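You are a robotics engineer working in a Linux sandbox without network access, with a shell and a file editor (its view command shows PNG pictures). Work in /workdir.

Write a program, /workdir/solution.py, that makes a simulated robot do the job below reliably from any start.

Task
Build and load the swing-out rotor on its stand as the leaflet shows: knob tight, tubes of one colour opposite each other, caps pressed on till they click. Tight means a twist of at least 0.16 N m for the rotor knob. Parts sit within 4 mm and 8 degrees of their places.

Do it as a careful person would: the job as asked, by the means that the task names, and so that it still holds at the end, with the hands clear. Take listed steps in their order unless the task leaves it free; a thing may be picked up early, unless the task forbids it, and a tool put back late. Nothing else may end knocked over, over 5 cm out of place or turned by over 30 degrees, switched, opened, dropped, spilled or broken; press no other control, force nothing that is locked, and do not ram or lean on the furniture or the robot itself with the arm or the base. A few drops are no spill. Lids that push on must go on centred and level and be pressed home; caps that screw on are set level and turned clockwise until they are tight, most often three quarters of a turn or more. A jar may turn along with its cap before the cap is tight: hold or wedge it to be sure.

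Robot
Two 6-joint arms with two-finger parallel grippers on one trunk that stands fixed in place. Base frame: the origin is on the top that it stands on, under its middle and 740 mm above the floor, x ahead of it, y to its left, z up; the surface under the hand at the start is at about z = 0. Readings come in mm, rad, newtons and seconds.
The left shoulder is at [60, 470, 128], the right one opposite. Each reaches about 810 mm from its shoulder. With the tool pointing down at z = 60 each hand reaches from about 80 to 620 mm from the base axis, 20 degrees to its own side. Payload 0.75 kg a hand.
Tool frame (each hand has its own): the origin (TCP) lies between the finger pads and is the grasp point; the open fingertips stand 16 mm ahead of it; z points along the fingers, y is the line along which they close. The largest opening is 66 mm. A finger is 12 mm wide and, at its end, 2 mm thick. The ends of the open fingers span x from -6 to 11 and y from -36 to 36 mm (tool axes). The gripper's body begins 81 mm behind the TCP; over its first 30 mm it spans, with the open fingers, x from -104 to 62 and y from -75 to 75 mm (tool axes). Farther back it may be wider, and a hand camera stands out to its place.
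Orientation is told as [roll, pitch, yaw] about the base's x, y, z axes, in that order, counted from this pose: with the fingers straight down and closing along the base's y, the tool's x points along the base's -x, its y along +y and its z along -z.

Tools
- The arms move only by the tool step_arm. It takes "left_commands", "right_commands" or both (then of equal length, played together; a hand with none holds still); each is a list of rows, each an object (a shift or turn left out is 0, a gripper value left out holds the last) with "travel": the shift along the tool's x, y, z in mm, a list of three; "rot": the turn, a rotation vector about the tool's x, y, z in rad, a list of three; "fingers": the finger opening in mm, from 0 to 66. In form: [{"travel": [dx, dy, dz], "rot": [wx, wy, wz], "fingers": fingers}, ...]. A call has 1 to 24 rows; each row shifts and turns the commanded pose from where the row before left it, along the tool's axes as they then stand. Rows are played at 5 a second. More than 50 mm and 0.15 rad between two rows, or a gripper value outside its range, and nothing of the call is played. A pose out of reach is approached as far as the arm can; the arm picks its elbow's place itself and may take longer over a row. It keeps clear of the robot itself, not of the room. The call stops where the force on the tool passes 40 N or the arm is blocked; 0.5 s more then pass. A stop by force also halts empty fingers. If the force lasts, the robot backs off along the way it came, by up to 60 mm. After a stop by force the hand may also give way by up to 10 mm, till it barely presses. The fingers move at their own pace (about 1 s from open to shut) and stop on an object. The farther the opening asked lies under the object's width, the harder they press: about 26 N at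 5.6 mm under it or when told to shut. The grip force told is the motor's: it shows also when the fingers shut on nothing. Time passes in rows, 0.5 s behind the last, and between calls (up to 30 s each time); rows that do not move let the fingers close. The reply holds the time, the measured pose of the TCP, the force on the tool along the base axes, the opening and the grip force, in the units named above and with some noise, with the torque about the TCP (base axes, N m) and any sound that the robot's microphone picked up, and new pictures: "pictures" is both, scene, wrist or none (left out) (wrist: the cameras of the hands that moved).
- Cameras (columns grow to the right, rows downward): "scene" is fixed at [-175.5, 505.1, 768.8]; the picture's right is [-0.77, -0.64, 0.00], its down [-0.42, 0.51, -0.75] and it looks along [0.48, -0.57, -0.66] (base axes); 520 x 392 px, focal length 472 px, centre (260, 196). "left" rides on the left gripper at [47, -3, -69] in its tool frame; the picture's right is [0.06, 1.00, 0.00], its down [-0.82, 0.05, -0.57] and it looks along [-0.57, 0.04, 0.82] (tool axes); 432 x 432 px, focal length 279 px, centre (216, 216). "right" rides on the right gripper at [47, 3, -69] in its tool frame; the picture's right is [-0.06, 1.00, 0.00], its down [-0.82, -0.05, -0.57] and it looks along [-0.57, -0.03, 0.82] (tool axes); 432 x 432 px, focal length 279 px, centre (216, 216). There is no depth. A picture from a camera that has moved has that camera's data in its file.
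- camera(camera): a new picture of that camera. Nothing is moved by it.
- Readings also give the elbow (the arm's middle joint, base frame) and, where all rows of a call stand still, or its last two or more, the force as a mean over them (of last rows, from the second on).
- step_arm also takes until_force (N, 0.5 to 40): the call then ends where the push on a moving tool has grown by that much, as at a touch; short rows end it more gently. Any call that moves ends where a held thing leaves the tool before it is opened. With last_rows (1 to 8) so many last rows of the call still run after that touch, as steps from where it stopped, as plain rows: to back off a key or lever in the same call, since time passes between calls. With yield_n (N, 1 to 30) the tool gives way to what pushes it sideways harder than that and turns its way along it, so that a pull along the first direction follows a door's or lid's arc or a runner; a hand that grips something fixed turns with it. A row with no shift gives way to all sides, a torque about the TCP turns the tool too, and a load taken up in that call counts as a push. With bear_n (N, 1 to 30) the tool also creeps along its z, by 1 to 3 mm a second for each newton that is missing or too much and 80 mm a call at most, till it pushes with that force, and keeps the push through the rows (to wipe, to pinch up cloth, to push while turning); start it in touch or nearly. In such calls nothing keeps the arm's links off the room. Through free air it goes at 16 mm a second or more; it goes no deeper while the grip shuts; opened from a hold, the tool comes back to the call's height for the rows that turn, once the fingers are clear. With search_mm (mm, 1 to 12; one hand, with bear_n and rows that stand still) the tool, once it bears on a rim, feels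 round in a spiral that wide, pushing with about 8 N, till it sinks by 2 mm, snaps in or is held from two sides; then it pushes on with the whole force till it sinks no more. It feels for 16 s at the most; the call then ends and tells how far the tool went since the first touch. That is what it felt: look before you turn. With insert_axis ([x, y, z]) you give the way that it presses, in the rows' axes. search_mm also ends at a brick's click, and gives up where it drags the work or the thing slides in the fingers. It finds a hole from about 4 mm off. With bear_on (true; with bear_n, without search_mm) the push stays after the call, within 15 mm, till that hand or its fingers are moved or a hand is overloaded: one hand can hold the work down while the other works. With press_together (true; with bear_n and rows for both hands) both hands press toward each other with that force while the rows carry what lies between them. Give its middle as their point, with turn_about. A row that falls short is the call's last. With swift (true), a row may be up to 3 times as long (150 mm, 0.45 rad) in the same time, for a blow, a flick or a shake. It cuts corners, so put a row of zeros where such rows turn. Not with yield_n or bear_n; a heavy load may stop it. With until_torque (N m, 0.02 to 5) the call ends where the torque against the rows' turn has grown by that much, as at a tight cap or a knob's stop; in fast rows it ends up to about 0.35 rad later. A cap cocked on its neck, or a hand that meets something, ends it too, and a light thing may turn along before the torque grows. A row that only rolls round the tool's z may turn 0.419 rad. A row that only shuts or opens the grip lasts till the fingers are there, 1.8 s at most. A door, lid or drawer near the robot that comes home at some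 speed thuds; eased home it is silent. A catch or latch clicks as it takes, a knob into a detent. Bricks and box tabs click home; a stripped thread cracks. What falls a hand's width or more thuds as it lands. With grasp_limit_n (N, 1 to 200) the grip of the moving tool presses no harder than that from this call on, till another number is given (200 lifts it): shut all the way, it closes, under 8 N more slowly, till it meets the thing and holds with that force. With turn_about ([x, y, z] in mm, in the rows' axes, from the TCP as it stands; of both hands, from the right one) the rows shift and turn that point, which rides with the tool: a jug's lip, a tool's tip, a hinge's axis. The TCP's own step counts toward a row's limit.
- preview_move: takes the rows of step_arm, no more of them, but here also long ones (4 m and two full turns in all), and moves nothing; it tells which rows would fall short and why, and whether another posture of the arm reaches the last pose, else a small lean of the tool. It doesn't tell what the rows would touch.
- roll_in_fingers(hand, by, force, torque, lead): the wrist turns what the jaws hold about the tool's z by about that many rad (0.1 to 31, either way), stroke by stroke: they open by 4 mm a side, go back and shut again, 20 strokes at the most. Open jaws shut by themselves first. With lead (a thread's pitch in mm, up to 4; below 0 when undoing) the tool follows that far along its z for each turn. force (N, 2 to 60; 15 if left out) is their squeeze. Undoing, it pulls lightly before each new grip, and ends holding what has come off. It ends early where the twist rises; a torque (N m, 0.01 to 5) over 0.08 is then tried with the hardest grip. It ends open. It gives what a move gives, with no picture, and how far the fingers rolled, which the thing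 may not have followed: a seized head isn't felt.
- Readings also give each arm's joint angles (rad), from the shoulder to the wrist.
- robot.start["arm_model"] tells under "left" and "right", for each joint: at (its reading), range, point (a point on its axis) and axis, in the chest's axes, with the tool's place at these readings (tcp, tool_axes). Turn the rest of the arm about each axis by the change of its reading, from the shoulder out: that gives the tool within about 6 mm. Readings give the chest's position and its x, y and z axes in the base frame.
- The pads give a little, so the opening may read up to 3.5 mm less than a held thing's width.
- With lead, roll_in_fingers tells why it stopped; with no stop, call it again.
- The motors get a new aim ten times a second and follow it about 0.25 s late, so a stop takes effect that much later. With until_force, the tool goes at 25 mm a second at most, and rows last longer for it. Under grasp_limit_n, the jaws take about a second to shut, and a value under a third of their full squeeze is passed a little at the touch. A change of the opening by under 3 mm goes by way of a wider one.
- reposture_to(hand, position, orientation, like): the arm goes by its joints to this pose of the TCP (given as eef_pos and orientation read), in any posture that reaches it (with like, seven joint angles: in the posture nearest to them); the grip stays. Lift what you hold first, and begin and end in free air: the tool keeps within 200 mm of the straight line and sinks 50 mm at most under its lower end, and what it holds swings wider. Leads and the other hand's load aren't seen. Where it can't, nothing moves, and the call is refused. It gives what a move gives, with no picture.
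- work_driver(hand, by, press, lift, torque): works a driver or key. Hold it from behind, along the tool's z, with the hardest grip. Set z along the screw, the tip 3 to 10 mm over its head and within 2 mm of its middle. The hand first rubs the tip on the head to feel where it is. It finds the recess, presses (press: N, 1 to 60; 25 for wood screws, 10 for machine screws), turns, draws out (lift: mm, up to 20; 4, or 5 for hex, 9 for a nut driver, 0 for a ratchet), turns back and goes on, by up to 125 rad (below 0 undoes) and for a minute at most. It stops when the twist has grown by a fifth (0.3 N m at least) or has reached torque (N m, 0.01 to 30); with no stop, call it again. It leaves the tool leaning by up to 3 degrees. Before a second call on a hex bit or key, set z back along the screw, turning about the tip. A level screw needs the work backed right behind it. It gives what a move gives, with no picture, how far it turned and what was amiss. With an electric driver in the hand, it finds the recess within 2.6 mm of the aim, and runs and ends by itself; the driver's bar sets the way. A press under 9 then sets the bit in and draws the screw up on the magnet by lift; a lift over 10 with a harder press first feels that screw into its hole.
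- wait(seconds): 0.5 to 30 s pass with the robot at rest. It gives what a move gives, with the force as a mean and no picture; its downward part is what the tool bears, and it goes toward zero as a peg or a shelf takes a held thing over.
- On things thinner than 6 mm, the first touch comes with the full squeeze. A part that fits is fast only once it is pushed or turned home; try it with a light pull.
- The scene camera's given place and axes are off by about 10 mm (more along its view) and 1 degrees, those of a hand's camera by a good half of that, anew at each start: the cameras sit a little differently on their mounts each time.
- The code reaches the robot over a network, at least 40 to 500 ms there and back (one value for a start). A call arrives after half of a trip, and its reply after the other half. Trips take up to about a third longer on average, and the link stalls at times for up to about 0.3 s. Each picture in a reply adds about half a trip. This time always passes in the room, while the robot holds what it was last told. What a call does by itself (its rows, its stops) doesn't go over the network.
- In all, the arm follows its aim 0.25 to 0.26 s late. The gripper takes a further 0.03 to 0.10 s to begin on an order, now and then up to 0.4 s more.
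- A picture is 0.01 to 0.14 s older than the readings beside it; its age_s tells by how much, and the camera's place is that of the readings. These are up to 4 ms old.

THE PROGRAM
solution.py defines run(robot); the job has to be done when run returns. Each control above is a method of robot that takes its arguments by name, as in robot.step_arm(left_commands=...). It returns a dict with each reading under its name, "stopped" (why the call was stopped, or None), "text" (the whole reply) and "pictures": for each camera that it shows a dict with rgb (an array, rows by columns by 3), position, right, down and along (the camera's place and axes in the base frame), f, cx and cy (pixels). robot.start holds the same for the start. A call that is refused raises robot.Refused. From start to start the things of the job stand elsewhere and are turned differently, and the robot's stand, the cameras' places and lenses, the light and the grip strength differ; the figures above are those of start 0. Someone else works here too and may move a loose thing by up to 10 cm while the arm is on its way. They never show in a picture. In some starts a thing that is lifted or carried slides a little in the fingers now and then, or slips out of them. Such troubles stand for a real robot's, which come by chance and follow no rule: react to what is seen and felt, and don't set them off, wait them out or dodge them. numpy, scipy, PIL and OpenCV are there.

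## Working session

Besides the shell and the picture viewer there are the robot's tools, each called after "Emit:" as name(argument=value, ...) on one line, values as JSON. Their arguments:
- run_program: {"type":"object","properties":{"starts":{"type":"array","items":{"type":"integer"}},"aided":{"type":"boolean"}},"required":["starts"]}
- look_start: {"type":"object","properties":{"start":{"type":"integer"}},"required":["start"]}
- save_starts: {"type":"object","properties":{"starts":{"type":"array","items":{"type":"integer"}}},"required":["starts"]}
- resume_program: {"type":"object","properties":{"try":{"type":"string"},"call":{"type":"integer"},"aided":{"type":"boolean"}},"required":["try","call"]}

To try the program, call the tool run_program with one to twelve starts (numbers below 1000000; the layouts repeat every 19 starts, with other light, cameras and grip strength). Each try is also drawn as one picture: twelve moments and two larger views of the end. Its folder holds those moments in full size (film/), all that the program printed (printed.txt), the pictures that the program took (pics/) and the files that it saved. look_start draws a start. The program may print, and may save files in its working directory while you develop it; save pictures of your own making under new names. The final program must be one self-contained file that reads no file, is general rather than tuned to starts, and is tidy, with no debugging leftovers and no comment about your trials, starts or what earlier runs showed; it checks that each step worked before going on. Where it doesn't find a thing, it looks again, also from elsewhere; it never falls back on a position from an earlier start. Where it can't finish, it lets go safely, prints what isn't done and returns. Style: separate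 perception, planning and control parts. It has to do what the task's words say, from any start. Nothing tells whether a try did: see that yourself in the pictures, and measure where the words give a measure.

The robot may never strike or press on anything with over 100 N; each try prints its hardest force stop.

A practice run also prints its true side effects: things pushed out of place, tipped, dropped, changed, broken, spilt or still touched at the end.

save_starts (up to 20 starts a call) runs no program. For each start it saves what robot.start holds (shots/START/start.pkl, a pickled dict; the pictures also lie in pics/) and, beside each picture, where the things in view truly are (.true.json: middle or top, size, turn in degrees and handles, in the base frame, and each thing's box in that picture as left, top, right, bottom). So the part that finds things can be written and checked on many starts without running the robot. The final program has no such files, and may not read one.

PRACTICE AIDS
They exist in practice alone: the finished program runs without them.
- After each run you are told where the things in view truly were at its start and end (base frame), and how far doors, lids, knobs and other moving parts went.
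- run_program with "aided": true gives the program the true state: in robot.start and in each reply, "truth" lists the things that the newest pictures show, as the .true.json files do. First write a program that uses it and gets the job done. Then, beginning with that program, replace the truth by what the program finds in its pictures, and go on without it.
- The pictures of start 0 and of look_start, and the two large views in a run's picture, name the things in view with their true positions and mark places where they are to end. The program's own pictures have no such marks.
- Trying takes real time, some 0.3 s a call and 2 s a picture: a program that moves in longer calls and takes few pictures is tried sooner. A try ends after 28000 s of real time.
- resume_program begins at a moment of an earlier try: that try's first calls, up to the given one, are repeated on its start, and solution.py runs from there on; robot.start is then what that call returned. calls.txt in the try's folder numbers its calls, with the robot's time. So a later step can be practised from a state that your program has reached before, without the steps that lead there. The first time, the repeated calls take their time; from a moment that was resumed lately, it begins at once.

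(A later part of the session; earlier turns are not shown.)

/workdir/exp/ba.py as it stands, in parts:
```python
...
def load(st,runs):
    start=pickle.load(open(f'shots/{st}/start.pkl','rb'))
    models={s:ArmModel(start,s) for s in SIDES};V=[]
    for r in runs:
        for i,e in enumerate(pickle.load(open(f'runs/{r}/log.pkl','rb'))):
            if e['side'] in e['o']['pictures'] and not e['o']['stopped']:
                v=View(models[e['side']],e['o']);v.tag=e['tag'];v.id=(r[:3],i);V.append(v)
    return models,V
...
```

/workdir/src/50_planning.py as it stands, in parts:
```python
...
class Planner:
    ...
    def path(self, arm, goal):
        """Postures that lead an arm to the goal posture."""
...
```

```bash
cd /workdir; cat src/60_control.py; cat dev/lib.py; cat dev/pics.py
```

```text
# ======================================================================================
# Control
# ======================================================================================

class LagModel:
    """Learns how far each joint comes to rest from its command, through weight and friction."""

    def __init__(self):
        # For each joint: sag per load, friction, friction per load, and a slowly wandering rest.
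        self.terms = np.zeros((6, 4))
        self.terms[1:3, 0] = 0.002, 0.004
        self.terms[:, 1] = -0.004, -0.005, -0.007, -0.001, -0.002, -0.005
        self.doubt = np.tile(np.diag([0.002, 0.002, 0.001, 0.002]) ** 2, (6, 1, 1))

    @staticmethod
    def _causes(chain, joints, way):
        """For each joint, the quantities that its terms are multiplied by."""
        upper, fore, tool = chain.frames(joints)
        wrist = apply(fore, [300, 0, 0])
        masses = [(8.2, apply(upper, [40, 0, 205])), (5.2, apply(fore, [140, 0, 0])),
                  (6.9, apply(tool, [-12, 0, -108]))]
        load = np.zeros(6)
        for joint, pivot, borne in ((1, upper[:3, 3], masses), (2, fore[:3, 3], masses[1:]), (4, wrist, masses[2:])):
            load[joint] = sum(weight * np.cross(UP, at - pivot) @ upper[:3, 1] for weight, at in borne) / 1000
        return np.column_stack([load, way, way * np.abs(load), np.ones(6)])

    def lag(self, chain, joints, way):
        return (self._causes(chain, joints, way) * self.terms).sum(axis=1)

    def surprise(self, chain, joints, way, lag):
        """How far a lag puts the hand from where it was expected."""
        miss = chain.jacobian(joints) @ (lag - self.lag(chain, joints, way))
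        return max(norm(miss[:3]), 250 * norm(miss[3:]))

    def learn(self, chain, joints, way, lag, travel):
        """One Kalman step for each joint that has moved clearly one way."""
        self.doubt[:, 3, 3] += 0.001**2 + 0.003**2 * min(norm(travel), 1.0)
        for joint, causes in enumerate(self._causes(chain, joints, way)):
            if abs(way[joint]) > 0.99:
                gain = self.doubt[joint] @ causes / (causes @ self.doubt[joint] @ causes + 0.002**2)
                self.terms[joint] += gain * np.clip(lag[joint] - causes @ self.terms[joint], -0.03, 0.03)
                self.doubt[joint] -= np.outer(gain, causes @ self.doubt[joint])

    def load_changed(self):
        self.doubt[[1, 2, 4], 3, 3] += 0.006**2

    def command_renewed(self):
        self.terms[:, 3] = 0
        self.doubt[:, 3, 3] += 0.006**2


class Arm:
    """Moves one arm in terms of joint angles and true poses."""

    ROWS_PER_CALL = 24
    STILL = {"travel": [0.0, 0.0, 0.0]}
    SOFTNESS = np.array([12, 5.5, 4, 12, 8, 20]) * 1e-6  # of the joints, in rad for each N mm

    def __init__(self, robot, side):
        self.robot, self.side = robot, side
        self.model = ArmModel(robot.start, side)
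        self.told = self.model.readings.chain
        self.lags = LagModel()
        self.way = np.zeros(6)  # which way each joint moved last
        self.load = None  # the part in the fingers
        self.hold = np.eye(4)  # its pose in tool axes
        self.heard_click = False
        self._read(robot.start)
        self.command = self.joints.copy()  # the motors' aim
        self.relabel = np.zeros(6)  # how far from that aim the robot counts its rows since a stop
        self.command_known = False
        self.command_fresh = False  # no move has been made since it was given

    @property
    def tool(self):
        return self.model.chain.tool(self.joints)

    @property
    def shoulder(self):
        return self.model.chain.shoulder[:3, 3]

    @property
    def balls(self):
        return arm_balls(self.model.chain, self.joints, self.opening)

    def _read(self, reply):
        self.reply = reply
        self.joints = self.model.readings.joints(reply)
        self.opening = reply[self.side + "_gripper_width"]
        self.twist = reply[self.side + "_torque"][2]
        self.heard_click |= any(sound in str(reply.get("heard")) for sound in ("click", "snap"))
        if self.load:
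            self.load.pose = self.tool @ self.hold

    def _step(self, rows, **options):
        """Plays rows, and raises if the arm was stopped by force or has lost its load."""
        lag = self.joints - self.command
        self._read(self.robot.step_arm(**{self.side + "_commands": rows}, **options))
        self.command_known &= not self.reply["stopped"] and "out of reach" not in self.reply["text"]
        if self.reply["stopped"]:
            self.command, self.relabel = self.joints - lag, lag
        if self.load and not self.grips(self.load.shape):
            name, self.load = self.load.shape.name, None
            raise Slip(f"the {name} slipped out of the fingers")
        if self.reply["stopped"] and "torque grew" not in self.reply["text"]:
            raise Trouble(f"the {self.side} arm was stopped: {self.reply['stopped']}")

    def grips(self, shape):
        """Whether the fingers stand as far apart as they do on such a part."""
        return -7 < self.opening - HANDLING[shape].width < 3

    def take_hold_of_command(self):
        """Gives the arm, in free air, an absolute command from which relative rows can be counted."""
        if not self.command_known:
            self.lags.command_renewed()
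            command = self._command_for(self.joints)
            try:
                self._read(self.robot.reposture_to(**self.model.readings.posture_request(command)))
            except self.robot.Refused:
                return
            self.command, self.relabel = command, np.zeros(6)
            self.command_known = self.command_fresh = True

    def _command_for(self, joints):
        return np.clip(joints - self.lags.lag(self.told, joints, self.way), Chain.LOWER - 0.03, Chain.UPPER + 0.03)

    def send(self, commands, **options):
        """Plays joint commands as they are, one row each; tells whether all were played."""
        for first in range(0, len(commands), self.ROWS_PER_CALL):
            batch = np.array(commands[first:first + self.ROWS_PER_CALL])
            tools = self.told.tool(np.vstack([self.command, batch]) + self.relabel)
            steps = [difference(inverse(a) @ b, np.eye(4)) for a, b in zip(tools, tools[1:])]
            try:
                self._step([{"travel": step[:3].tolist(), "rot": step[3:].tolist()} for step in steps], **options)
            finally:
                if not self.reply["stopped"]:
                    self.command = batch[-1]
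            if self.reply["stopped"]:
                return False
        return True

    def follow(self, postures, pace=40.0, free=True):
        """Goes through postures at up to pace mm a row; in free air it learns its lag."""
        start = self.joints
        corners = np.vstack([start, postures])
        fine = np.vstack([start] + [np.linspace(a, b, 21)[1:] for a, b in zip(corners, corners[1:])])
        tools = self.told.tool(fine)
        spin = Rotation.from_matrix(tools[1:, :3, :3] @ tools[:-1, :3, :3].transpose(0, 2, 1)).magnitude()
        effort = np.maximum(norm(np.diff(tools[:, :3, 3], axis=0)), 330 * spin)
        progress = np.r_[0, np.cumsum(effort + 1e-6)]
        strides = [0.3 * pace]
        while sum(strides) < progress[-1]:
            strides.insert(len(strides) // 2, min(0.3 + 0.35 * (len(strides) // 2), 1) * pace)
        stops = np.cumsum(strides) * progress[-1] / sum(strides)
        commands, last = [self.command], start
        for joints in np.column_stack([np.interp(stops, progress, column) for column in fine.T]):
            self.way = np.clip(self.way + (joints - last) / 0.0012, -1, 1)
            command, last = self._command_for(joints), joints
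            step = difference(*self.told.tool(np.array([command, commands[-1]]) + self.relabel))
            pieces = math.ceil(max(norm(step[:3]) / 48, norm(step[3:]) / 0.144, 1e-9))
            commands += list(np.linspace(commands[-1], command, pieces + 1)[1:])
        self.send(commands[1:])
        if free and self.command_known:
            self._learn_lag(self.joints - start)

    def _learn_lag(self, travel):
        """Learns from where the arm came to rest, unless the robot has evidently altered the command."""
        state = self.told, self.joints, self.way, self.joints - self.command
        if self.lags.surprise(*state) > 7: note('SURPRISE', self.side, self.lags.surprise(*state), self.command_fresh, bool(self.load))  #dbg
        if self.command_fresh or self.lags.surprise(*state) < (12 if self.load else 8):
            self.lags.learn(*state, travel)
        else:
            self.command_known = False
        self.command_fresh = False

    def glide(self, tool, pace=20.0, free=True):
        """Moves the tool along a straight line."""
        start = self.tool
        step = difference(tool, start)
        shares = np.linspace(0, 1, 2 + int(norm(step[:3]) / 6))[1:]
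        postures = self.model.chain.solve(np.array([nudge(start, share * step) for share in shares]))
        if Chain.slack(postures).min() < -0.03:
            raise NoWay(f"a pose is out of the {self.side} arm's reach")
        self.follow(postures, pace, free)

    def roll(self, angle, stride=0.4, **options):
        """Rolls the hand about its fingers' line; tells whether it got all the way."""
        self.way[5] = np.sign(angle)
        goal = self.command + [0, 0, 0, 0, 0, angle]
        return self.send(np.linspace(self.command, goal, math.ceil(abs(angle) / stride) + 1)[1:], **options)

    def bear_down(self, force):
        """Winds the soft joints up until the tool presses straight down with about this force."""
        torques = self.told.jacobian(self.joints)[2] * -force
        self.way = np.where(np.abs(torques) > 200, np.sign(torques), self.way)
        goal = self._command_for(self.joints) + self.SOFTNESS * torques
        self.send([*np.linspace(self.command, goal, 4)[1:], goal, goal])

    def grip(self, opening):
        self._step([{"fingers": float(min(opening, WIDE_OPEN))}, self.STILL])

    def look(self):
        self._step([self.STILL], pictures="wrist")
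        return View(self.model, self.reply)


import sys,glob,pickle,time,os
os.chdir('/workdir');sys.path[:0]=['dev','.','exp']
from log import readlog;from mont import mont
for f in sorted(glob.glob('src/*.py')): exec(compile(open(f).read(),f,'exec'))
np.set_printoptions(suppress=True,linewidth=200,precision=2)
def survey(st,cal=True):
    L=readlog(f'00[78]_start{st}');start=L[0][2]
    M={s:ArmModel(start,s) for s in SIDES}
    V=[View(M[s],e[2]) for e in L[1:] for s in e[2]['pictures']]
    T={}
    for e in L:
        for t in e[2].get('truth') or []: T[(t['name'],tuple(t['centre']))]=t
    f=f'exp/c{st}.pkl';P=None
    if cal and os.path.exists(f):
        E,J,P=pickle.load(open(f,'rb'))
        for s in SIDES:M[s].set_errors(E[s])
        for v,j in zip(V,J):v.jitter=j;v.place()
    elif cal:
        lm=Landmarks(V);calibrate(list(M.values()),V,[lm],(20,10,5,3,2,1,1,.7,.5,.5,.5));P=lm.sure_points();pickle.dump(({s:M[s].errors for s in SIDES},[v.jitter for v in V],P),open(f,'wb'))
    for m in M.values(): learn_table_colour(m,V)
    return M,V,P,list(T.values())
NAME={'rotor':ROTOR,'brass collar':COLLAR,'rotor knob':KNOB,'rotor bucket':BUCKET,'tube adapter':ADAPTER,'red sample tube':TUBES[1],'blue sample tube':TUBES[0],'bucket cap':CAP}
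def true_parts(T): return [Part(NAME[t['name']],shift(*t['centre'][:2],t['foot_top_z'][0])@turn('z',t['yaw']*DEG)) for t in T if t['tilt']<10]
def crop(v,parts,others=(),c=None,half=None,size=240,gam=.7,rot=False):
    p=parts[0];uv,d=v.project(p.middle if c is None else np.array(c,float));h=(half or p.size*1.15)*v.focal/d;k=size/2/h
    A=np.array([[k,0,size/2-k*uv[0]],[0,k,size/2-k*uv[1]]])
    im=cv2.warpAffine(v.rgb,A,(size,size),flags=cv2.INTER_CUBIC);im=(255*(im/255.)**gam).astype(np.uint8)
    for p,col in zip(parts,[(255,0,0),(0,255,0),(255,0,255),(0,255,255)]*9):
        for q in visible_outline(p.shape,p.pose,v,in_the_way(p,others,v))[1]: cv2.circle(im,tuple(np.round((A@np.r_[q,1])*16).astype(int).tolist()),12,col,-1,cv2.LINE_AA,4)
    return im[::-1,::-1].copy()
def full(v,parts,others=(),k=1.5,gam=.7):
    im=cv2.resize(v.rgb,None,fx=k,fy=k,interpolation=cv2.INTER_CUBIC);im=(255*(im/255.)**gam).astype(np.uint8)
    for p,col in zip(parts,[(255,0,0),(0,255,0),(255,0,255),(0,255,255)]*9):
        for q in visible_outline(p.shape,p.pose,v,in_the_way(p,others,v))[1]: cv2.circle(im,tuple(np.round(((q+.5)*k-.5)*16).astype(int).tolist()),12,col,-1,cv2.LINE_AA,4)
    return im[::-1,::-1].copy()
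def show(ims,cols,f='v/m.jpg'): mont(ims,f,cols,1)
SH={s.name:s for s in (STAND,ROTOR,COLLAR,KNOB,BUCKET,ADAPTER,CAP,RACK,LEAFLET,WALL,TRUNK)+TUBES}
class Fake:
    def __init__(s,st): s.start=pickle.load(open(f'shots/{st}/start.pkl','rb'))
def world(st):
    E,J,K=pickle.load(open(f'exp/k{st}.pkl','rb'));r=Fake(st);A=[Arm(r,s) for s in SIDES]
    for a in A: a.model.set_errors(E[a.side])
    return A,[Part(SH[n],p) for n,p in K]+[Part(TRUNK,np.eye(4))]
U6=np.array([1,1,1,1/DEG,1/DEG,1/DEG])
def note(*a): print(*a)
def snap(*a): pass
def state(run,n=None,L=None):
    L=L or readlog(run);f=open(glob.glob(f'runs/{run}')[0]+'/state.pkl','rb');S={}
    try:
        while n is None or S.get('n')!=n: S.update(pickle.load(f))
    except EOFError: pass
    S['start']=L[0][2];s=open('dev/shim.py').read();exec(s[s.index('def _restore'):s.index('_T0=_time')],globals())
    class R: start=dict(L[S['n']][2])
    j=_restore(R(),S);j.L=L;j.n=S['n'];return j
def views_at(j,*calls): return [View(a.model,j.L[c][2]) for c in calls for a in j.arms if a.side in j.L[c][2]['pictures']]
import re
def events(run,what,kind='held'):
    """(call, k) of each such note while a part matching `what` is handled"""
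    cur='';out=[];k=0
    for l in open(f'runs/{run}/printed.txt'):
        m=re.match(r'\[(\d+) \d+s\] +(\S+) (.*)',l)
        if not m: continue
        if m.group(2)=='TAKE': cur=m.group(3);k=0
        elif m.group(2)==kind and re.match(what,cur): out.append((int(m.group(1)),k));k+=1
    return out
def hitcrop(v,p,others,size=380,c=None,half=None):
    uv,d=v.project(p.middle if c is None else np.array(c,float));h=min((half or p.size*1.15)*v.focal/d,216);uv=np.clip(uv,h,432-h);k=size/2/h
    A=np.array([[k,0,size/2-k*uv[0]],[0,k,size/2-k*uv[1]]]);im=cv2.warpAffine(v.rgb,A,(size,size),flags=cv2.INTER_CUBIC);im=(255*(im/255.)**.7).astype(np.uint8)
    pts,px,nr=visible_outline(p.shape,p.pose,v,in_the_way(p,others,v))
    if len(pts):
        sc=v.focal/np.median(norm(pts-v.eye));o,cl=edge_offsets(v,px,nr,1.5+.5*sc);g=cl*np.exp(-(o/(.9+.3*sc))**2)
        for q,w in zip(px,g): cv2.circle(im,tuple(np.round((A@np.r_[q,1])*16).astype(int).tolist()),22,(0,255,0) if w>.6 else (255,255,0) if w>.3 else (255,0,255),-1,cv2.LINE_AA,4)
    return im[::-1,::-1].copy()
def views_between(j,lo,hi):
    V=[]
    for e in j.L[lo:hi+1]:
        if e[2]['pictures']:
            for a in j.arms: a._read(e[2])
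            for a in j.arms:
                if a.side in e[2]['pictures']: v=View(a.model,e[2]);v.screens=[j.planner.partner(a).balls];V.append(v)
    return V
def plog(k=0.3): print(*[str(e).replace('np.float64','') for e in LOG if e[7]>k],sep='\n');LOG.clear()
def pic_views(run,M,lo,hi):
    """views from the pics of a run that has no log"""
    import json
    V=[]
    for f in sorted(glob.glob(f'runs/{run}/pics/*t.json'),key=lambda f:int(os.path.basename(f).split('_')[0])):
        n,side=os.path.basename(f)[:-5].split('_');n=int(n)
        if lo<=n<=hi:
            c=json.load(open(f));m=M[side];c['rgb']=cv2.imread(f[:-4]+'png')[...,::-1]
            ax=Rotation.from_matrix(np.column_stack([c['right'],c['down'],c['along']])).as_matrix()
            tool=make_pose(ax,c['position'])@inverse(m.told_mount);q=m.readings.chain.solve(tool);r=m.readings.posture_request(q)
            v=View(m,{'pictures':{side:c},side+'_joint angles':r['like'],side+'_eef_pos':r['position'],side+'_orientation':r['orientation'],side+'_gripper_width':66.});v.n=n;V.append(v)
    return V
def relearn(run):
    """a job with the calibration and first stock of a run that has no log"""
    st=int(run.split('start')[1]);j=Job(Fake(st));M={a.side:a.model for a in j.arms};f=f'exp/r{run}.pkl';SH['next workplace']=NEXT_WORKPLACE
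    if not os.path.exists(f):
        j.scene.learn(pic_views(run,M,1,102)[:35])
        pickle.dump(([(a.model.errors,a.model.table_colour) for a in j.arms],[(p.shape.name,p.pose) for p in j.scene.things],j.scene.floor),open(f,'wb'))
    E,T,j.scene.floor=pickle.load(open(f,'rb'))
    for a,(e,c) in zip(j.arms,E): a.model.set_errors(e);a.model.table_colour=c
    j.scene.things[:]=[Part(SH[n],p) for n,p in T];j.scene.stand=j.scene.all_of(STAND)[0]
    return j,M
import sys,glob,cv2,os,json,numpy as np
sys.path.insert(0,'/workdir/dev');from mont import mont
run=sys.argv[1];ims=[];size=int(os.environ.get('S',370))
for a in sys.argv[2:]:
    for f in glob.glob(f'/workdir/runs/{run}/pics/{int(a):03}_*.png'):
        im=cv2.resize(cv2.imread(f)[::-1,::-1,::-1],(size,size),interpolation=cv2.INTER_AREA);im=(255*(im/255.)**.7).astype(np.uint8)
        c=json.load(open(f[:-3]+'json'));cv2.putText(im,os.path.basename(f)[:5]+str([round(x) for x in c['position']]),(2,size-5),0,.5,(255,255,0),1,cv2.LINE_AA);ims.append(im)
mont(ims,'/workdir/v/m.jpg',int(os.environ.get('C',4)),1)
```

```bash
cd /workdir; cat src/50_planning.py
```

```text
# ======================================================================================
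# Planning
# ======================================================================================

@dataclass
class Handling:
    """How a kind of part is gripped and mounted."""

    width: float  # between the fingers
    pinches: tuple  # heights on the part at which it is pinched for mounting, the best first
    spare_pinches: tuple  # further heights that do for turning it over on the table
    entry: float  # how far above its place it begins to slide in
    hover: float  # how far above its place it is clear of everything
    most_tilt: float = 60 * DEG
    release: float = 0.0  # how far above its place the fingers must let go of it
    shortfall: float = 5.0  # how much higher than that it may stick and still slide home
    pace: float = 30.0  # how far it is carried in one row


HANDLING = {
    ROTOR: Handling(38, (24,), (), 35, 76, 50 * DEG, shortfall=10, pace=14),
    COLLAR: Handling(32, (10.5,), (6,), 20, 40, 40 * DEG),
    KNOB: Handling(37.5, (18.5,), (15,), 8.5, 28, 0, release=3.5),
    BUCKET: Handling(38, (80, 85), (48, 10), 75, 95),
    ADAPTER: Handling(29.6, (89,), (50, 10), 87, 107, release=9),
    CAP: Handling(41.6, (38,), (46, 17), 10, 65, 40 * DEG),
    **{shape: Handling(21, (114,), (65,), 94, 114, 70 * DEG, release=2) for shape in TUBES},
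}
HEADINGS = np.arange(24) * 15 * DEG
STANDOFF = 60.0  # how far behind a grasp the hand begins its straight approach
SPREAD_TO_TAKE = 16.0  # how much wider than a part the fingers open to come round it
SPREAD_TO_LEAVE = 11.0
HEADROOM = 130.0  # over this height a hand passes above anything that stands on the table
JOINT_LEVERS = np.array([420, 420, 320, 130, 200, 90])
BEST_SIGHT = 22 * DEG  # from the fingers' line to the middle of the part of the picture that they leave free
WRIST_STROKE = 2.4  # how far the wrist rolls to either side when it turns the knob


def lift_for(part):
    """How far a part must rise to be clear of where it rests."""
    if part.perched:
        return HANDLING[part.shape].hover if part.posture != "lying" else 50.0
    return 66.0 if part.shape in TUBES and part.posture == "upright" else 30.0


def hover_over(place):
    """How far above a place a part is clear of everything."""
    return HANDLING[place.shape].hover if place.seat else lift_for(Part(place.shape, place.pose))


def spins_at(place):
    """The turns about its own axis, counted in headings, with which a part may go to a place."""
    play = 0 if place.seat else 30 * DEG if Part(place.shape, place.pose).posture == "lying" else math.pi
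    return np.flatnonzero(np.abs(wrap(HEADINGS, place.shape.period or HEADINGS[1])) < play + 0.01)


class Grasps:
    """The ways to hold a part: tool poses in its axes, by kind of grasp and heading."""

    def __init__(self, part):
        shape, handling = part.shape, HANDLING[part.shape]
        kinds = []
        for rank, height in enumerate(handling.pinches + handling.spare_pinches):
            for tilt in np.arange(-180, 180, 10) * DEG:
                between_fingers = shape.height - height if math.cos(tilt) > 0 else height
                if between_fingers < 30 or abs(math.sin(tilt)) > 0.8:
                    kinds.append((rank, height, tilt))
        rank, height, tilt = np.array(kinds).T[..., None]
        self.twist = wrap(bearing(part.pose[2]), HEADINGS[1]) * (part.posture == "lying")  # levels the fingers
        pinch_point = PINCH_POINT * [shape is not KNOB, 1, 1] + 3 * UP * (shape in TUBES and part.posture == "lying")
        self.poses = shift(z=height) @ hand_attitude(HEADINGS + self.twist, tilt) @ shift(*-pinch_point)
        self.drawbacks = np.minimum(rank, 1)
        self.for_mounting = (rank < len(handling.pinches)) & (np.abs(tilt) < handling.most_tilt + 0.01)

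    def suited_to(self, place):
        """Which kinds of grasp will do for a place; on the table all do."""
        return self.for_mounting | (place.seat is None)

    def aligned(self, place):
        """A place on the table, turned so that the level grasps stay level there."""
        return place if place.seat else place.turned(-self.twist)


@dataclass
class Transfer:
    """A way to take a part to a place."""

    arm: object
    part: Part
    grasp: np.ndarray  # the tool's pose in the part's axes
    place: Place
    cost: float
    drag: np.ndarray  # the shift by which the closing fingers roll a lying part aside

    @property
    def goal(self):
        return self.place.pose

    @property
    def hover(self):
        return hover_over(self.place)

    @property
    def tools(self):
        """The tool's poses where it meets and where it leaves the part."""
        return [self.part.pose @ self.grasp, self.goal @ self.grasp]


@dataclass
class Tug:
    """A way to drag a part along the table."""

    arm: object
    part: Part
    tools: list  # the tool's poses where it meets and where it leaves the part
    cost: float


def cheapest(ways):
    """The best of those ways that can be taken, or None."""
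    return min((way for way in ways if way and np.isfinite(way.cost)), key=lambda way: way.cost, default=None)


def first_of(ways):
    """The first of those ways that can be taken, or None."""
    return next(filter(None, ways), None)


class Planner:
    """Chooses grasps, viewpoints and paths that keep the arms clear of everything."""

    ROOMY = 30.0
    AWKWARD = 4.5  # the cost from which a transfer has little slack for a slip
    MOST_REMOVALS = 7

    def __init__(self, scene, arms):
        self.scene, self.things, self.arms = scene, scene.things, arms
        self.mishaps = {arm: [] for arm in arms}  # tool poses that did not work out
        self.removed = []  # parts that were shifted on the table, once for each time
        self.chance = np.random.default_rng(0)

    def partner(self, arm):
        return next(other for other in self.arms if other is not arm)

    def gaps(self, points, radii, ignore=(), extra=()):
        """How far balls stay from the room, as far as it matters."""
        gaps = np.minimum(points[..., 2] - radii, self.ROOMY)
        radii = np.broadcast_to(radii, gaps.shape)
        for thing in self.things + [Part(BERTH, np.eye(4))]:
            if thing not in ignore:
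                near = norm(points - thing.middle) - radii < thing.size + self.ROOMY
                if near.any():
                    gaps[near] = np.minimum(gaps[near], thing.distance(points[near]) - radii[near])
        for balls in extra:
            gaps = np.minimum(gaps, balls.distance(points.reshape(-1, 3)).reshape(gaps.shape) - radii)
        return gaps

    def clearance(self, arm, postures, extra=()):
        """How far an arm, with what it holds, stays from the room in each posture."""
        balls = arm_balls(arm.model.chain, postures, arm.opening)
        gaps = self.gaps(balls.centres, balls.radii, [arm.load], extra).min(axis=1)
        if arm.load:
            points = apply(arm.model.chain.tool(postures) @ arm.hold, arm.load.shape.skin)
            gaps = np.minimum(gaps, self.gaps(points, 2.0, [arm.load], extra).min(axis=1))
        return gaps

    def pose_costs(self, arm, tools, opening, ignore, extra=()):
        """How awkward each tool pose is; infinite where it is out of reach or blocked."""
        postures = arm.model.chain.solve(tools)
        slack = Chain.slack(postures)
        costs = np.full(len(tools), np.inf)
        able = slack > 0.03
        balls = arm_balls(arm.model.chain, postures[able], opening)
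        gaps = self.gaps(balls.centres, balls.radii, ignore, extra)
        tight = np.maximum(np.min(gaps / (0.4 + 0.05 * balls.radii), axis=1), 1e-3)
        costs[able] = np.where(tight > 1, 1.5 / tight, np.inf) + 0.04 / slack[able] + 0.1 * postures[able, 3] ** 2
        for mishap in self.mishaps[arm]:
            apart = (tools - mishap)[:, :3] / [0.7, 0.7, 0.7, 80]
            costs += np.exp(-np.sum(apart**2, axis=(1, 2)))
        return costs

    def visit_costs(self, arm, part, pose, grasps, rise, wanted=True, spread=SPREAD_TO_TAKE):
        """How awkward it is to come to each wanted grasp along the fingers and to leave it straight up."""
        tools = pose @ grasps
        width = HANDLING[part.shape].width
        camera_up, askew, upward = np.moveaxis(tools[..., 2, :3], -1, 0)
        costs = 0.5 * (np.arccos(np.clip(-upward, -1, 1)) / (30 * DEG)) ** 2 + 0.15 * (camera_up > 0.1) + 8 * askew**2
        most_askew = 0.15 if lean(pose) < 0.15 else 0.55
        costs[~(wanted & (upward < 0.05) & (np.abs(askew) < most_askew))] = np.inf
        juts = [Part(replace(part.shape, solids=part.shape.solids[1:]), pose)] if part.shape.period else []
        for back, up, opening in ((0, 0, width + spread), (0, rise, width), (0, 0, width), (0, rise / 2, width),
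                                  (STANDOFF / 2, 0, width + spread), (STANDOFF, 0, WIDE_OPEN)):
            able = np.isfinite(costs)
            if able.any():
                poses = shift(z=up) @ tools[able] @ shift(z=-back)
                costs[able] += self.pose_costs(arm, poses, opening, [part], juts) / 2
        return costs

    def taking_costs(self, arm, part, grasps, wanted=True):
        """The costs of picking a part up, by drag, kind of grasp and heading, and the drags."""
        sideways = unit(np.cross(UP, part.pose[:3, 2]))
        asides = (0, 6, -6, 11, -11) if part.posture == "lying" and not part.perched else (0,)
        drags = shift(*np.outer(sideways, asides))
        costs = [self.visit_costs(arm, part, drag @ part.pose, grasps.poses, lift_for(part), wanted) + (aside / 7) ** 2
                 for drag, aside in zip(drags, asides)]
        return np.array(costs) + grasps.drawbacks, drags

    def leaving_costs(self, arm, part, place, grasps, wanted=True, spread=SPREAD_TO_TAKE):
        """The costs of leaving a part at a place, by grasp."""
        release = HANDLING[part.shape].release if place.seat else 0
        pose, rise = shift(z=release) @ place.pose, hover_over(place) - release
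        return self.visit_costs(arm, part, pose, grasps, rise, wanted, spread)

    def transfer(self, part, place):
        """The best way to take a part to a place, or None."""
        grasps = Grasps(part)
        place, spins = grasps.aligned(place), spins_at(place)
        found = []
        for arm in self.arms:
            taking, drags = self.taking_costs(arm, part, grasps, grasps.suited_to(place))
            leaving = self.leaving_costs(arm, part, place, grasps.poses, np.isfinite(taking).any(axis=(0, 2))[:, None])
            costs = np.array([taking + np.roll(leaving, -spin, axis=1) for spin in spins])
            spin, drag, kind, heading = np.unravel_index(costs.argmin(), costs.shape)
            goal = place.turned(HEADINGS[spins[spin]])
            found.append(Transfer(arm, part, grasps.poses[kind, heading], goal, costs.min(), drags[drag]))
        return cheapest(found)

    def first_leg(self, part, goal, stops):
        """The first transfer of the easiest way to a goal that may lead over stopovers, or None."""
        grasps, places = Grasps(part), [goal] + stops
        legs = np.full((len(places) + 1, len(places)), np.inf)  # from each place, and last from where the part is
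        for arm in self.arms:
            visits = []
            for place in places:
                costs = self.leaving_costs(arm, part, grasps.aligned(place), grasps.poses, grasps.suited_to(place))
                visits.append(np.min([np.roll(costs, -spin, axis=1) for spin in spins_at(place)], axis=0))
            visits = np.array(visits)
            takings = [*visits + grasps.drawbacks, self.taking_costs(arm, part, grasps)[0].min(axis=0)]
            legs = np.minimum(legs, [np.min(taking + visits, axis=(1, 2)) for taking in takings])
        efforts = legs**2 + 6
        totals = efforts[-1] + dijkstra(efforts[:-1].T, indices=0)
        note('  route', part.shape.name, totals.min(), totals.argmin()); self.totals, self.legs, self.stops = totals, legs, places  #dbg
        return first_of(self.transfer(part, places[index]) for index in np.argsort(totals)[:np.isfinite(totals).sum()])

    def adapted(self, way):
        """A transfer made to suit the way the part now sits in the fingers, or None."""
        grasp, spins = inverse(way.arm.hold), HEADINGS[spins_at(way.place)]
        costs = self.leaving_costs(way.arm, way.part, way.place, turn("z", spins) @ grasp, spread=SPREAD_TO_LEAVE - 2)
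        if np.isinf(costs).all():
            return None
        return replace(way, grasp=grasp, place=way.place.turned(spins[np.argmin(costs + np.abs(wrap(spins)))]))

    def free_spots(self, part, radius, count, shunned=()):
        """Roomy places of the floor that an arm reaches well, the best first."""
        floor, axis = self.scene.floor, self.scene.stand.foot
        room = np.min([thing.distance(floor + 8 * UP) - 110 * (thing in shunned)
                       for thing in self.scene.others(part)], axis=0)
        room = np.minimum(room, norm(floor - axis) - ROTOR.radius - 10)
        shoulders = sorted((arm.shoulder[:2] for arm in self.arms), key=lambda point: norm(point - axis[:2]))
        stretch = np.min(((cdist(floor[:, :2], shoulders) - 380) / 120) ** 4 + [0, 1], axis=1)
        costs = norm(floor - part.foot) / 200 + (80 / np.maximum(room, 1)) ** 3 + stretch
        costs[room < radius + 22] = np.inf
        spots = []
        while len(spots) < count and np.isfinite(costs.min()):
            spots.append(floor[costs.argmin()])
            costs[norm(floor - spots[-1]) < 70] = np.inf
        return [shift(*spot) for spot in spots]

    def resting_places(self, part, shunned=()):
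        """Places on the table where a part can be left, standing rather than lying."""
        shape = part.shape
        poses = [] if shape in TUBES else self.free_spots(part, shape.radius, 16, shunned)
        if shape is not ROTOR:
            level = shift(-shape.height / 2, 0, shape.radius) @ turn("y", math.pi / 2)
            poses += [spot @ turn("z", heading) @ level
                      for index, spot in enumerate(self.free_spots(part, part.size, 12, shunned))
                      for heading in HEADINGS[index % 4::4]]
        return [Place(shape, None, pose) for pose in poses]

    def landings(self, arm):
        """Places just over the table where the held part can be let go as it hangs in the fingers."""
        part, balls = arm.load, arm.balls
        lowest = min(*apply(part.pose, part.shape.skin)[:, 2], *balls.centres[:, 2] - balls.radii - 3)
        hanging = shift(*-part.middle[:2], -lowest) @ part.pose
        return [Place(part.shape, None, spot @ hanging) for spot in self.free_spots(part, part.size, 16)]

    def removal(self, part, shunned=()):
        """A transfer that takes a part to a better place on the table, or None."""
        if self.removed.count(part) >= self.MOST_REMOVALS:
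            return None
        return first_of(self.transfer(part, place) for place in self.resting_places(part, shunned)[:40])

    def rough_grips(self, arm, part, count=40000):
        """Tool poses that get hold of a part somehow, if need be aslant and by the fingertips, with their costs."""
        height, heading, tilt, roll, aside, short = self.chance.uniform(
            [3, 0, 0, 0, -10, 0], [part.shape.height - 3, 2 * math.pi, 75 * DEG, 2 * math.pi, 10, 7], (count, 6)).T
        tools = (shift(*apply(part.pose, np.outer(height, UP)).T) @ hand_attitude(heading, tilt, roll)
                 @ shift(*-PINCH_POINT) @ shift(0, aside, -short))
        closing = tools[:, :3, 1]
        costs = (closing @ part.pose[:3, 2] / 0.3) ** 2 + (closing[:, 2] / 0.5) ** 2
        costs += (aside / 8) ** 2 + (short / 6) ** 2
        opening = HANDLING[part.shape].width + SPREAD_TO_TAKE
        for back in (0, STANDOFF / 2, STANDOFF):
            tools, costs = tools[costs < 6], costs[costs < 6]
            costs += self.pose_costs(arm, tools @ shift(z=-back), opening, [part]) / 2
        best = np.argsort(costs)[:60]
        return tools[best], costs[best]

    def ways_out(self, part):
        """Strokes along the table that take a part to more room, each with how hard it is to pick up there."""
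        skin = apply(part.pose, part.shape.skin)
        for direction, length in itertools.product(turn("z", HEADINGS[::2])[:, :3, 0], (25, 50, 80)):
            track = skin + np.linspace(0, length, 6)[:, None, None] * direction
            room = np.min([thing.distance(track) for thing in self.scene.others(part)], axis=0)
            touching, gain = np.sum(room < 0.5, axis=1), room[-1].mean() - room[0].mean()
            if touching.max() <= touching[0] + 3 and gain > 0:
                moved = Part(part.shape, shift(*length * direction) @ part.pose)
                taking = min(self.visit_costs(arm, part, moved.pose, Grasps(moved).poses, lift_for(moved)).min()
                             for arm in self.arms)
                yield length * direction + 2 * UP, min(taking, 20) - min(gain, 50) / 10

    def tug(self, part):
        """A way to drag a low part that cannot be picked up to where there is more room, or None."""
        if part.middle[2] > 42 or self.removed.count(part) >= self.MOST_REMOVALS:
            return None
        grips, found = {arm: self.rough_grips(arm, part) for arm in self.arms}, []
        for (stroke, outlook), (arm, (tools, costs)) in itertools.product(self.ways_out(part), grips.items()):
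            for share, back in ((0.5, 0), (1, 0), (1, STANDOFF / 2), (1, STANDOFF)):
                poses = shift(*share * stroke) @ tools @ shift(z=-back)
                costs = costs + self.pose_costs(arm, poses, HANDLING[part.shape].width + SPREAD_TO_LEAVE, [part]) / 2
            found += [Tug(arm, part, [tool, shift(*stroke) @ tool], cost + outlook) for tool, cost in zip(tools, costs)]
        return cheapest(found)

    def obstructions(self, places):
        """The loose parts that take up the room needed at these places, the tallest first."""
        shape, stand = places[0].shape, self.scene.stand
        if shape is ROTOR:
            room, margin = [Block((0, -40, 0), (91, 40, 200), stand.pose @ quarter) for quarter in QUARTERS], 14
        else:
            room, margin = [Part(shape, place.pose) for place in places], 4
        parts = [part for part in self.scene.loose() if part.shape is not ROTOR
                 and min(space.distance(apply(part.pose, part.shape.skin)).min() for space in room) < margin]
        return sorted(parts, key=lambda part: -part.middle[2])

    def pairing(self, places):
        """Gives each loose part the place that makes the transfers easiest: (part, place, transfer or None)."""
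        parts = self.scene.loose(*(place.shape for place in places))
        ways = {(part, place): None if self.obstructions([place]) else self.transfer(part, place)
                for part in parts for place in places if part.shape is place.shape}
        plans = [list(zip(parts, order)) for order in itertools.permutations(places, len(parts))]
        plan = min((pairs for pairs in plans if all(pair in ways for pair in pairs)), default=[],
                   key=lambda pairs: sum(ways[pair].cost if ways[pair] else 30 for pair in pairs))
        return [(*pair, ways[pair]) for pair in plan]

    def relay(self, part, place, places):
        """The first transfer of a way over the table or, for a tube, over another adapter; or None."""
        stops = [other.lent_to(part.shape) for other in places if other is not place and part.shape in TUBES]
        if self.removed.count(part) < self.MOST_REMOVALS:
            stops += self.resting_places(part)
        return self.first_leg(part, place, stops)

    def next_transfer(self, places):
        """The transfer that best serves to fill these places."""
        plan = self.pairing(places)
        direct = {part: way for part, _, way in plan if way}
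        clearing = (direct.get(part) or self.removal(part) for part in self.obstructions(places))
        relays = (self.relay(part, place, places) for part, place, way in plan if not self.obstructions([place])
                  and (way is None or way.cost > self.AWKWARD and part not in self.removed))
        farthest_first = sorted(direct.values(), key=lambda way: -norm(way.goal[:3, 3] - way.arm.shoulder))
        making_room = (self.removal(other, [part]) for part, _, _ in plan for other in self.neighbours(part))
        tugs = map(self.tug, self.obstructions(places) + [part for part, _, _ in plan])
        way = first_of(itertools.chain(clearing, relays, farthest_first, making_room, tugs))
        if way is None:
            raise NoWay(f"the {plan[0][0].shape.name} cannot be taken to its place" if plan
                        else f"no {places[0].shape.name} was found")
        if isinstance(way, Tug) or way.place.seat is None:
            self.removed.append(way.part)
        return way

    def neighbours(self, part):
        """The parts that rest close to this one and can be moved, the nearest first."""
        others = [other for other in self.scene.loose() if other is not part and norm(other.middle - part.middle) < 140
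                  and (other.shape not in TUBES or other.posture == "lying")]
        return sorted(others, key=lambda other: norm(other.middle - part.middle))

    def lookout(self, way):
        """A posture in which the other arm is clear of a transfer and sees its end, or None."""
        arm, shape, chain = way.arm, way.part.shape, way.arm.model.chain
        postures = [chain.solve(shift(z=up) @ pose @ way.grasp @ shift(z=-back)) for pose in (way.goal, way.part.pose)
                    for up, back in ((way.hover, 0), (0, 0), (0, STANDOFF), (way.hover + 40, 0))]
        postures += [arm.joints, *np.linspace(postures[3], postures[7], 5)[1:-1]]
        if shape is KNOB:
            postures += [np.r_[posture[:5], roll] for posture in postures[1:3] for roll in np.linspace(-3, 3, 12)]
        busy = [arm_balls(chain, posture, HANDLING[shape].width) for posture in postures]
        targets = way.goal[:3, 3] + line((0, 0, way.hover - 25), (0, 0, way.hover + 0.7 * shape.height), 8)[:, :3]
        busy.append(Balls(targets[[0, -1]], np.full(2, shape.radius + 10.0)))
        own_eye = (chain.tool(postures[0]) @ arm.model.mount)[:3, 3]
        choices = self.viewpoints(self.partner(arm), targets, 220, 35 * DEG, busy,
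                                  ignore=[way.part, self.scene.stand], earlier=[own_eye], screens=busy[:1])
        return choices[0][1] if choices else None

    def blind_spot(self, unseen, visited):
        """The middle of the largest patch of unseen spots within reach; failing that, the stand's foot."""
        shoulders = [arm.shoulder for arm in self.arms]
        unseen = unseen[cdist(unseen, shoulders).min(axis=1) < 700]
        for point in visited:
            unseen = unseen[norm(unseen - point) > 130]
        if len(unseen) == 0:
            return self.scene.stand.foot + [0, 0, 20]
        return unseen[np.argmax(np.sum(cdist(unseen, unseen) < 110, axis=1))]

    def path(self, arm, goal):
        """Postures that lead an arm to the goal posture."""
        extra = [self.partner(arm).balls]
        start = arm.joints
        ends = np.array([start, goal])
        at_ends = self.clearance(arm, ends, extra)

        def length(*route):
            return norm(np.diff(route, axis=0) * JOINT_LEVERS).sum()

        def clear(here, there):
            postures = np.linspace(here, there, 3 + int(length(here, there) / 10))
            needed = np.min(at_ends - 1 + margin / 160 * cdist(postures * JOINT_LEVERS, ends * JOINT_LEVERS), axis=1)
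            return np.all(self.clearance(arm, postures, extra) >= np.minimum(needed, margin))

        above = [self.raised(arm, end) for end in ends]
        for margin, count in ((24, 100), (16, 150), (8, 250)):
            for route in ([start, *above, goal], [start, goal]):
                if all(map(clear, route, route[1:])):
                    return route[1:]
            from_start, to_goal = [], []
            nodes = self.waypoints(arm, ends, count, margin, extra)
            for node in sorted(nodes, key=lambda node: length(start, node, goal)):
                entered, left = clear(start, node), clear(node, goal)
                if entered and left:
                    return [node, goal]
                if entered or left:
                    (from_start if entered else to_goal).append(node)
            pairs = sorted(itertools.product(from_start, to_goal), key=lambda pair: length(start, *pair, goal))
            for index in np.unique(np.geomspace(1, len(pairs), 60).astype(int)) if pairs else ():
                if clear(*pairs[index - 1]):
                    return [*pairs[index - 1], goal]
        raise NoWay(f"there is no clear way for the {arm.side} arm")

    def raised(self, arm, joints):
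        """The posture straight above this one that comes nearest to having headroom."""
        chain = arm.model.chain
        tool = chain.tool(joints)
        lowest = apply(tool @ arm.hold, arm.load.shape.skin)[:, 2].min() if arm.load else tool[2, 3] - 20
        postures = chain.solve(shift(z=np.linspace(max(HEADROOM - lowest, 0), 0, 6)) @ tool)
        return next(iter(postures[Chain.slack(postures) > 0.03]), joints)

    def waypoints(self, arm, ends, count, margin, extra):
        """Clear postures above and beside the direct way between two postures."""
        shares = np.clip(self.chance.uniform(-0.3, 1.3, (count, 1)), 0, 1)
        aside = self.chance.normal(0, 1, (2, count)) * self.chance.uniform(0, 120, count)
        direct = arm.model.chain.tool(ends[0] + shares * (ends[1] - ends[0]))
        postures = arm.model.chain.solve(shift(*aside, self.chance.uniform(0, 200, count)) @ direct)
        postures = np.clip(postures, Chain.LOWER + 0.05, Chain.UPPER - 0.05)
        return postures[self.clearance(arm, postures, extra) >= margin]

    def viewpoints(self, arm, targets, distance, elevation, busy=(), ignore=(), earlier=(), screens=()):
        """Postures from which an arm's camera sees points well, each with its cost, the best first."""
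        middle = targets.mean(axis=0)
        heading, steepness, away = (axis.ravel() for axis in np.meshgrid(
            HEADINGS, np.arange(15, 90, 10) * DEG, distance * np.array([0.85, 1, 1.2, 1.45, 1.8])))
        sight = turn("y", -BEST_SIGHT)[:3, 2]
        tools = (shift(*middle) @ hand_attitude(heading, math.pi / 2 - steepness - BEST_SIGHT)
                 @ shift(*(-arm.model.mount[:3, 3] - away[:, None] * sight).T))
        postures = arm.model.chain.solve(tools)
        eyes = (tools @ arm.model.mount)[:, :3, 3]
        costs = 4 * np.abs(np.log(away / distance)) + ((steepness - elevation) / (25 * DEG)) ** 2
        costs += 0.3 * postures[:, 3] ** 2 + norm((postures - arm.joints) * JOINT_LEVERS) / 1000
        for eye in earlier:
            costs += 6 * np.exp(-(norm(unit(eyes - middle) - unit(eye - middle)) / 0.5) ** 2)
        able = np.flatnonzero((Chain.slack(postures) > 0.08) & (tools[:, 2, 3] > HEADROOM) & (tools[:, 0, 3] > 0))
        able = able[self.clearance(arm, postures[able], busy) > 22]
        screens = [thing for thing in self.things if thing.shape.opaque and thing not in ignore] + list(screens)
        able = able[np.argsort(costs[able])[:40]]
        for index in able:
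            costs[index] += 8 * np.mean(np.any([screen.hides(targets, eyes[index]) for screen in screens], axis=0))
        return [(costs[index], postures[index]) for index in able[np.argsort(costs[able])]]
```

```bash
cd /workdir; ls runs/028_start125; cat runs/028_start125/printed.txt; head -5 runs/028_start125/calls.txt | cut -c1-400; wc -l runs/028_start12[157]/calls.txt
```

```text
calls.txt
film
film.png
pics
printed.txt
solution.py
Trouble: the left arm was stopped: stopped in row 5 (left hand): the force on the tool passed its limit at 40 N (the readings are from after the stop); the commanded pose is now the measured one
Trouble: the adapter did not stay where it was put
The rotor is built and loaded.
1 0.9 s reposture_to
2 2.8 s step_arm
3 3.8 s reposture_to
4 5.4 s step_arm
5 6.5 s step_arm
 1135 runs/028_start121/calls.txt
  901 runs/028_start125/calls.txt
  751 runs/028_start127/calls.txt
 2787 total
```

```bash
cd /workdir; cat runs/028_start121/printed.txt runs/028_start127/printed.txt; cat > /tmp/l.py <<'E'
import sys,glob,json,os
run=sys.argv[1];lo,hi=int(sys.argv[2]),int(sys.argv[3])
out=[]
for f in sorted(glob.glob(f'/workdir/runs/{run}/pics/*t.json'),key=lambda f:int(os.path.basename(f).split('_')[0])):
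    n=int(os.path.basename(f).split('_')[0])
    if lo<=n<=hi:
        c=json.load(open(f));out.append(os.path.basename(f)[:5]+str([round(x) for x in c['position']]).replace(' ',''))
print(' '.join(out))
E
python3 /tmp/l.py 028_start127 250 700; ls runs/028_start127/pics | tail -3
```

```text
Trouble: the collar slipped out of the fingers
Trouble: the knob is not where it was
Trouble: the red tube does not go into its place
The rotor is built and loaded.
Trouble: the fingers did not get round the red tube
The rotor is built and loaded.
284_l[404,60,270] 285_r[394,-234,277] 289_l[475,56,244] 291_r[112,-183,215] 299_l[476,57,242] 300_r[469,-145,270] 307_l[476,57,242] 308_r[468,-145,178] 312_l[476,57,242] 313_r[467,-145,244] 316_l[255,31,229] 317_r[278,-352,216] 325_l[254,32,230] 326_r[352,-118,271] 332_l[254,32,231] 333_r[352,-119,176] 338_l[254,32,232] 339_r[352,-120,240] 342_l[220,-76,201] 343_r[395,-401,216] 350_l[220,-77,201] 351_r[356,-261,271] 358_l[220,-78,201] 359_r[354,-261,178] 363_l[220,-78,200] 364_r[355,-262,241] 367_l[143,-77,193] 368_r[187,-453,215] 377_l[142,-78,192] 378_r[325,-233,269] 387_l[142,-78,192] 388_r[325,-234,176] 392_l[142,-79,191] 393_r[326,-232,238] 397_l[477,31,208] 398_r[491,-352,224] 405_l[478,31,208] 406_r[511,-203,297] 412_l[479,31,207] 413_r[509,-201,198] 417_l[479,31,207] 418_r[509,-199,255] 422_l[452,82,247] 423_r[588,-588,227] 431_l[452,84,250] 432_r[387,-74,293] 439_l[452,84,251] 440_r[386,-78,198] 444_l[452,84,252] 445_r[384,-79,258] 448_l[217,-74,222] 449_r[296,-466,227] 456_l[217,-75,221] 457_r[400,-215,297] 467_l[217,-76,221] 468_r[399,-218,198] 472_l[217,-76,220] 473_r[400,-220,262] 476_l[276,26,207] 477_r[233,-329,225] 484_l[276,27,209] 485_r[366,-209,296] 492_l[276,28,210] 493_r[364,-210,198] 497_l[276,28,210] 498_r[362,-209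,262] 501_l[475,178,341] 502_r[233,-33,247] 509_l[476,178,340] 510_r[417,-216,323] 517_l[476,178,340] 518_r[416,-215,211] 522_l[476,179,340] 523_r[407,-220,270] 526_l[458,92,228] 527_r[215,31,237] 539_l[287,282,337] 542_l[370,251,308] 544_l[368,217,336] 546_l[428,139,328] 548_l[291,352,346] 550_l[247,227,338] 552_l[189,228,349] 554_l[156,83,339] 556_l[302,35,320] 558_l[288,88,278] 560_l[279,98,338] 562_l[305,131,270] 564_l[254,83,336] 566_l[230,-54,304] 569_l[192,127,264] 572_r[322,-420,339] 574_r[354,-352,306] 576_r[386,-326,335] 578_r[511,-427,330] 580_r[329,-428,282] 582_r[371,-346,349] 584_r[412,-268,340] 586_r[354,-212,342] 588_r[242,-154,338] 590_r[358,-216,308] 592_r[307,-212,347] 594_r[302,-203,280] 597_r[293,-128,340] 599_r[289,-63,338] 601_r[195,-75,340] 603_r[80,-103,338] 605_r[175,-165,337] 607_r[199,-43,285] 609_r[292,-76,320] 612_r[300,-18,300] 616_l[467,116,284] 617_r[238,110,262] 625_l[467,115,284] 626_r[396,-102,342] 632_l[467,115,283] 633_r[396,-104,231] 637_l[467,114,282] 638_r[395,-126,289] 641_l[286,350,369] 642_r[158,49,232] 649_l[285,352,369] 650_r[326,-263,305] 656_l[285,352,369] 657_r[328,-261,194] 662_l[284,352,369] 663_r[305,-258,251] 667_l[331,175,341] 668_r[305,2,254] 677_l[331,174,341] 678_r[310,-149,331] 684_l[331,173,341] 685_r[308,-149,220] 689_l[331,173,341] 690_r[306,-148,282] 694_l[420,9,266] 695_r[175,-392,178]
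808_right.png
810_left.json
810_left.png
```

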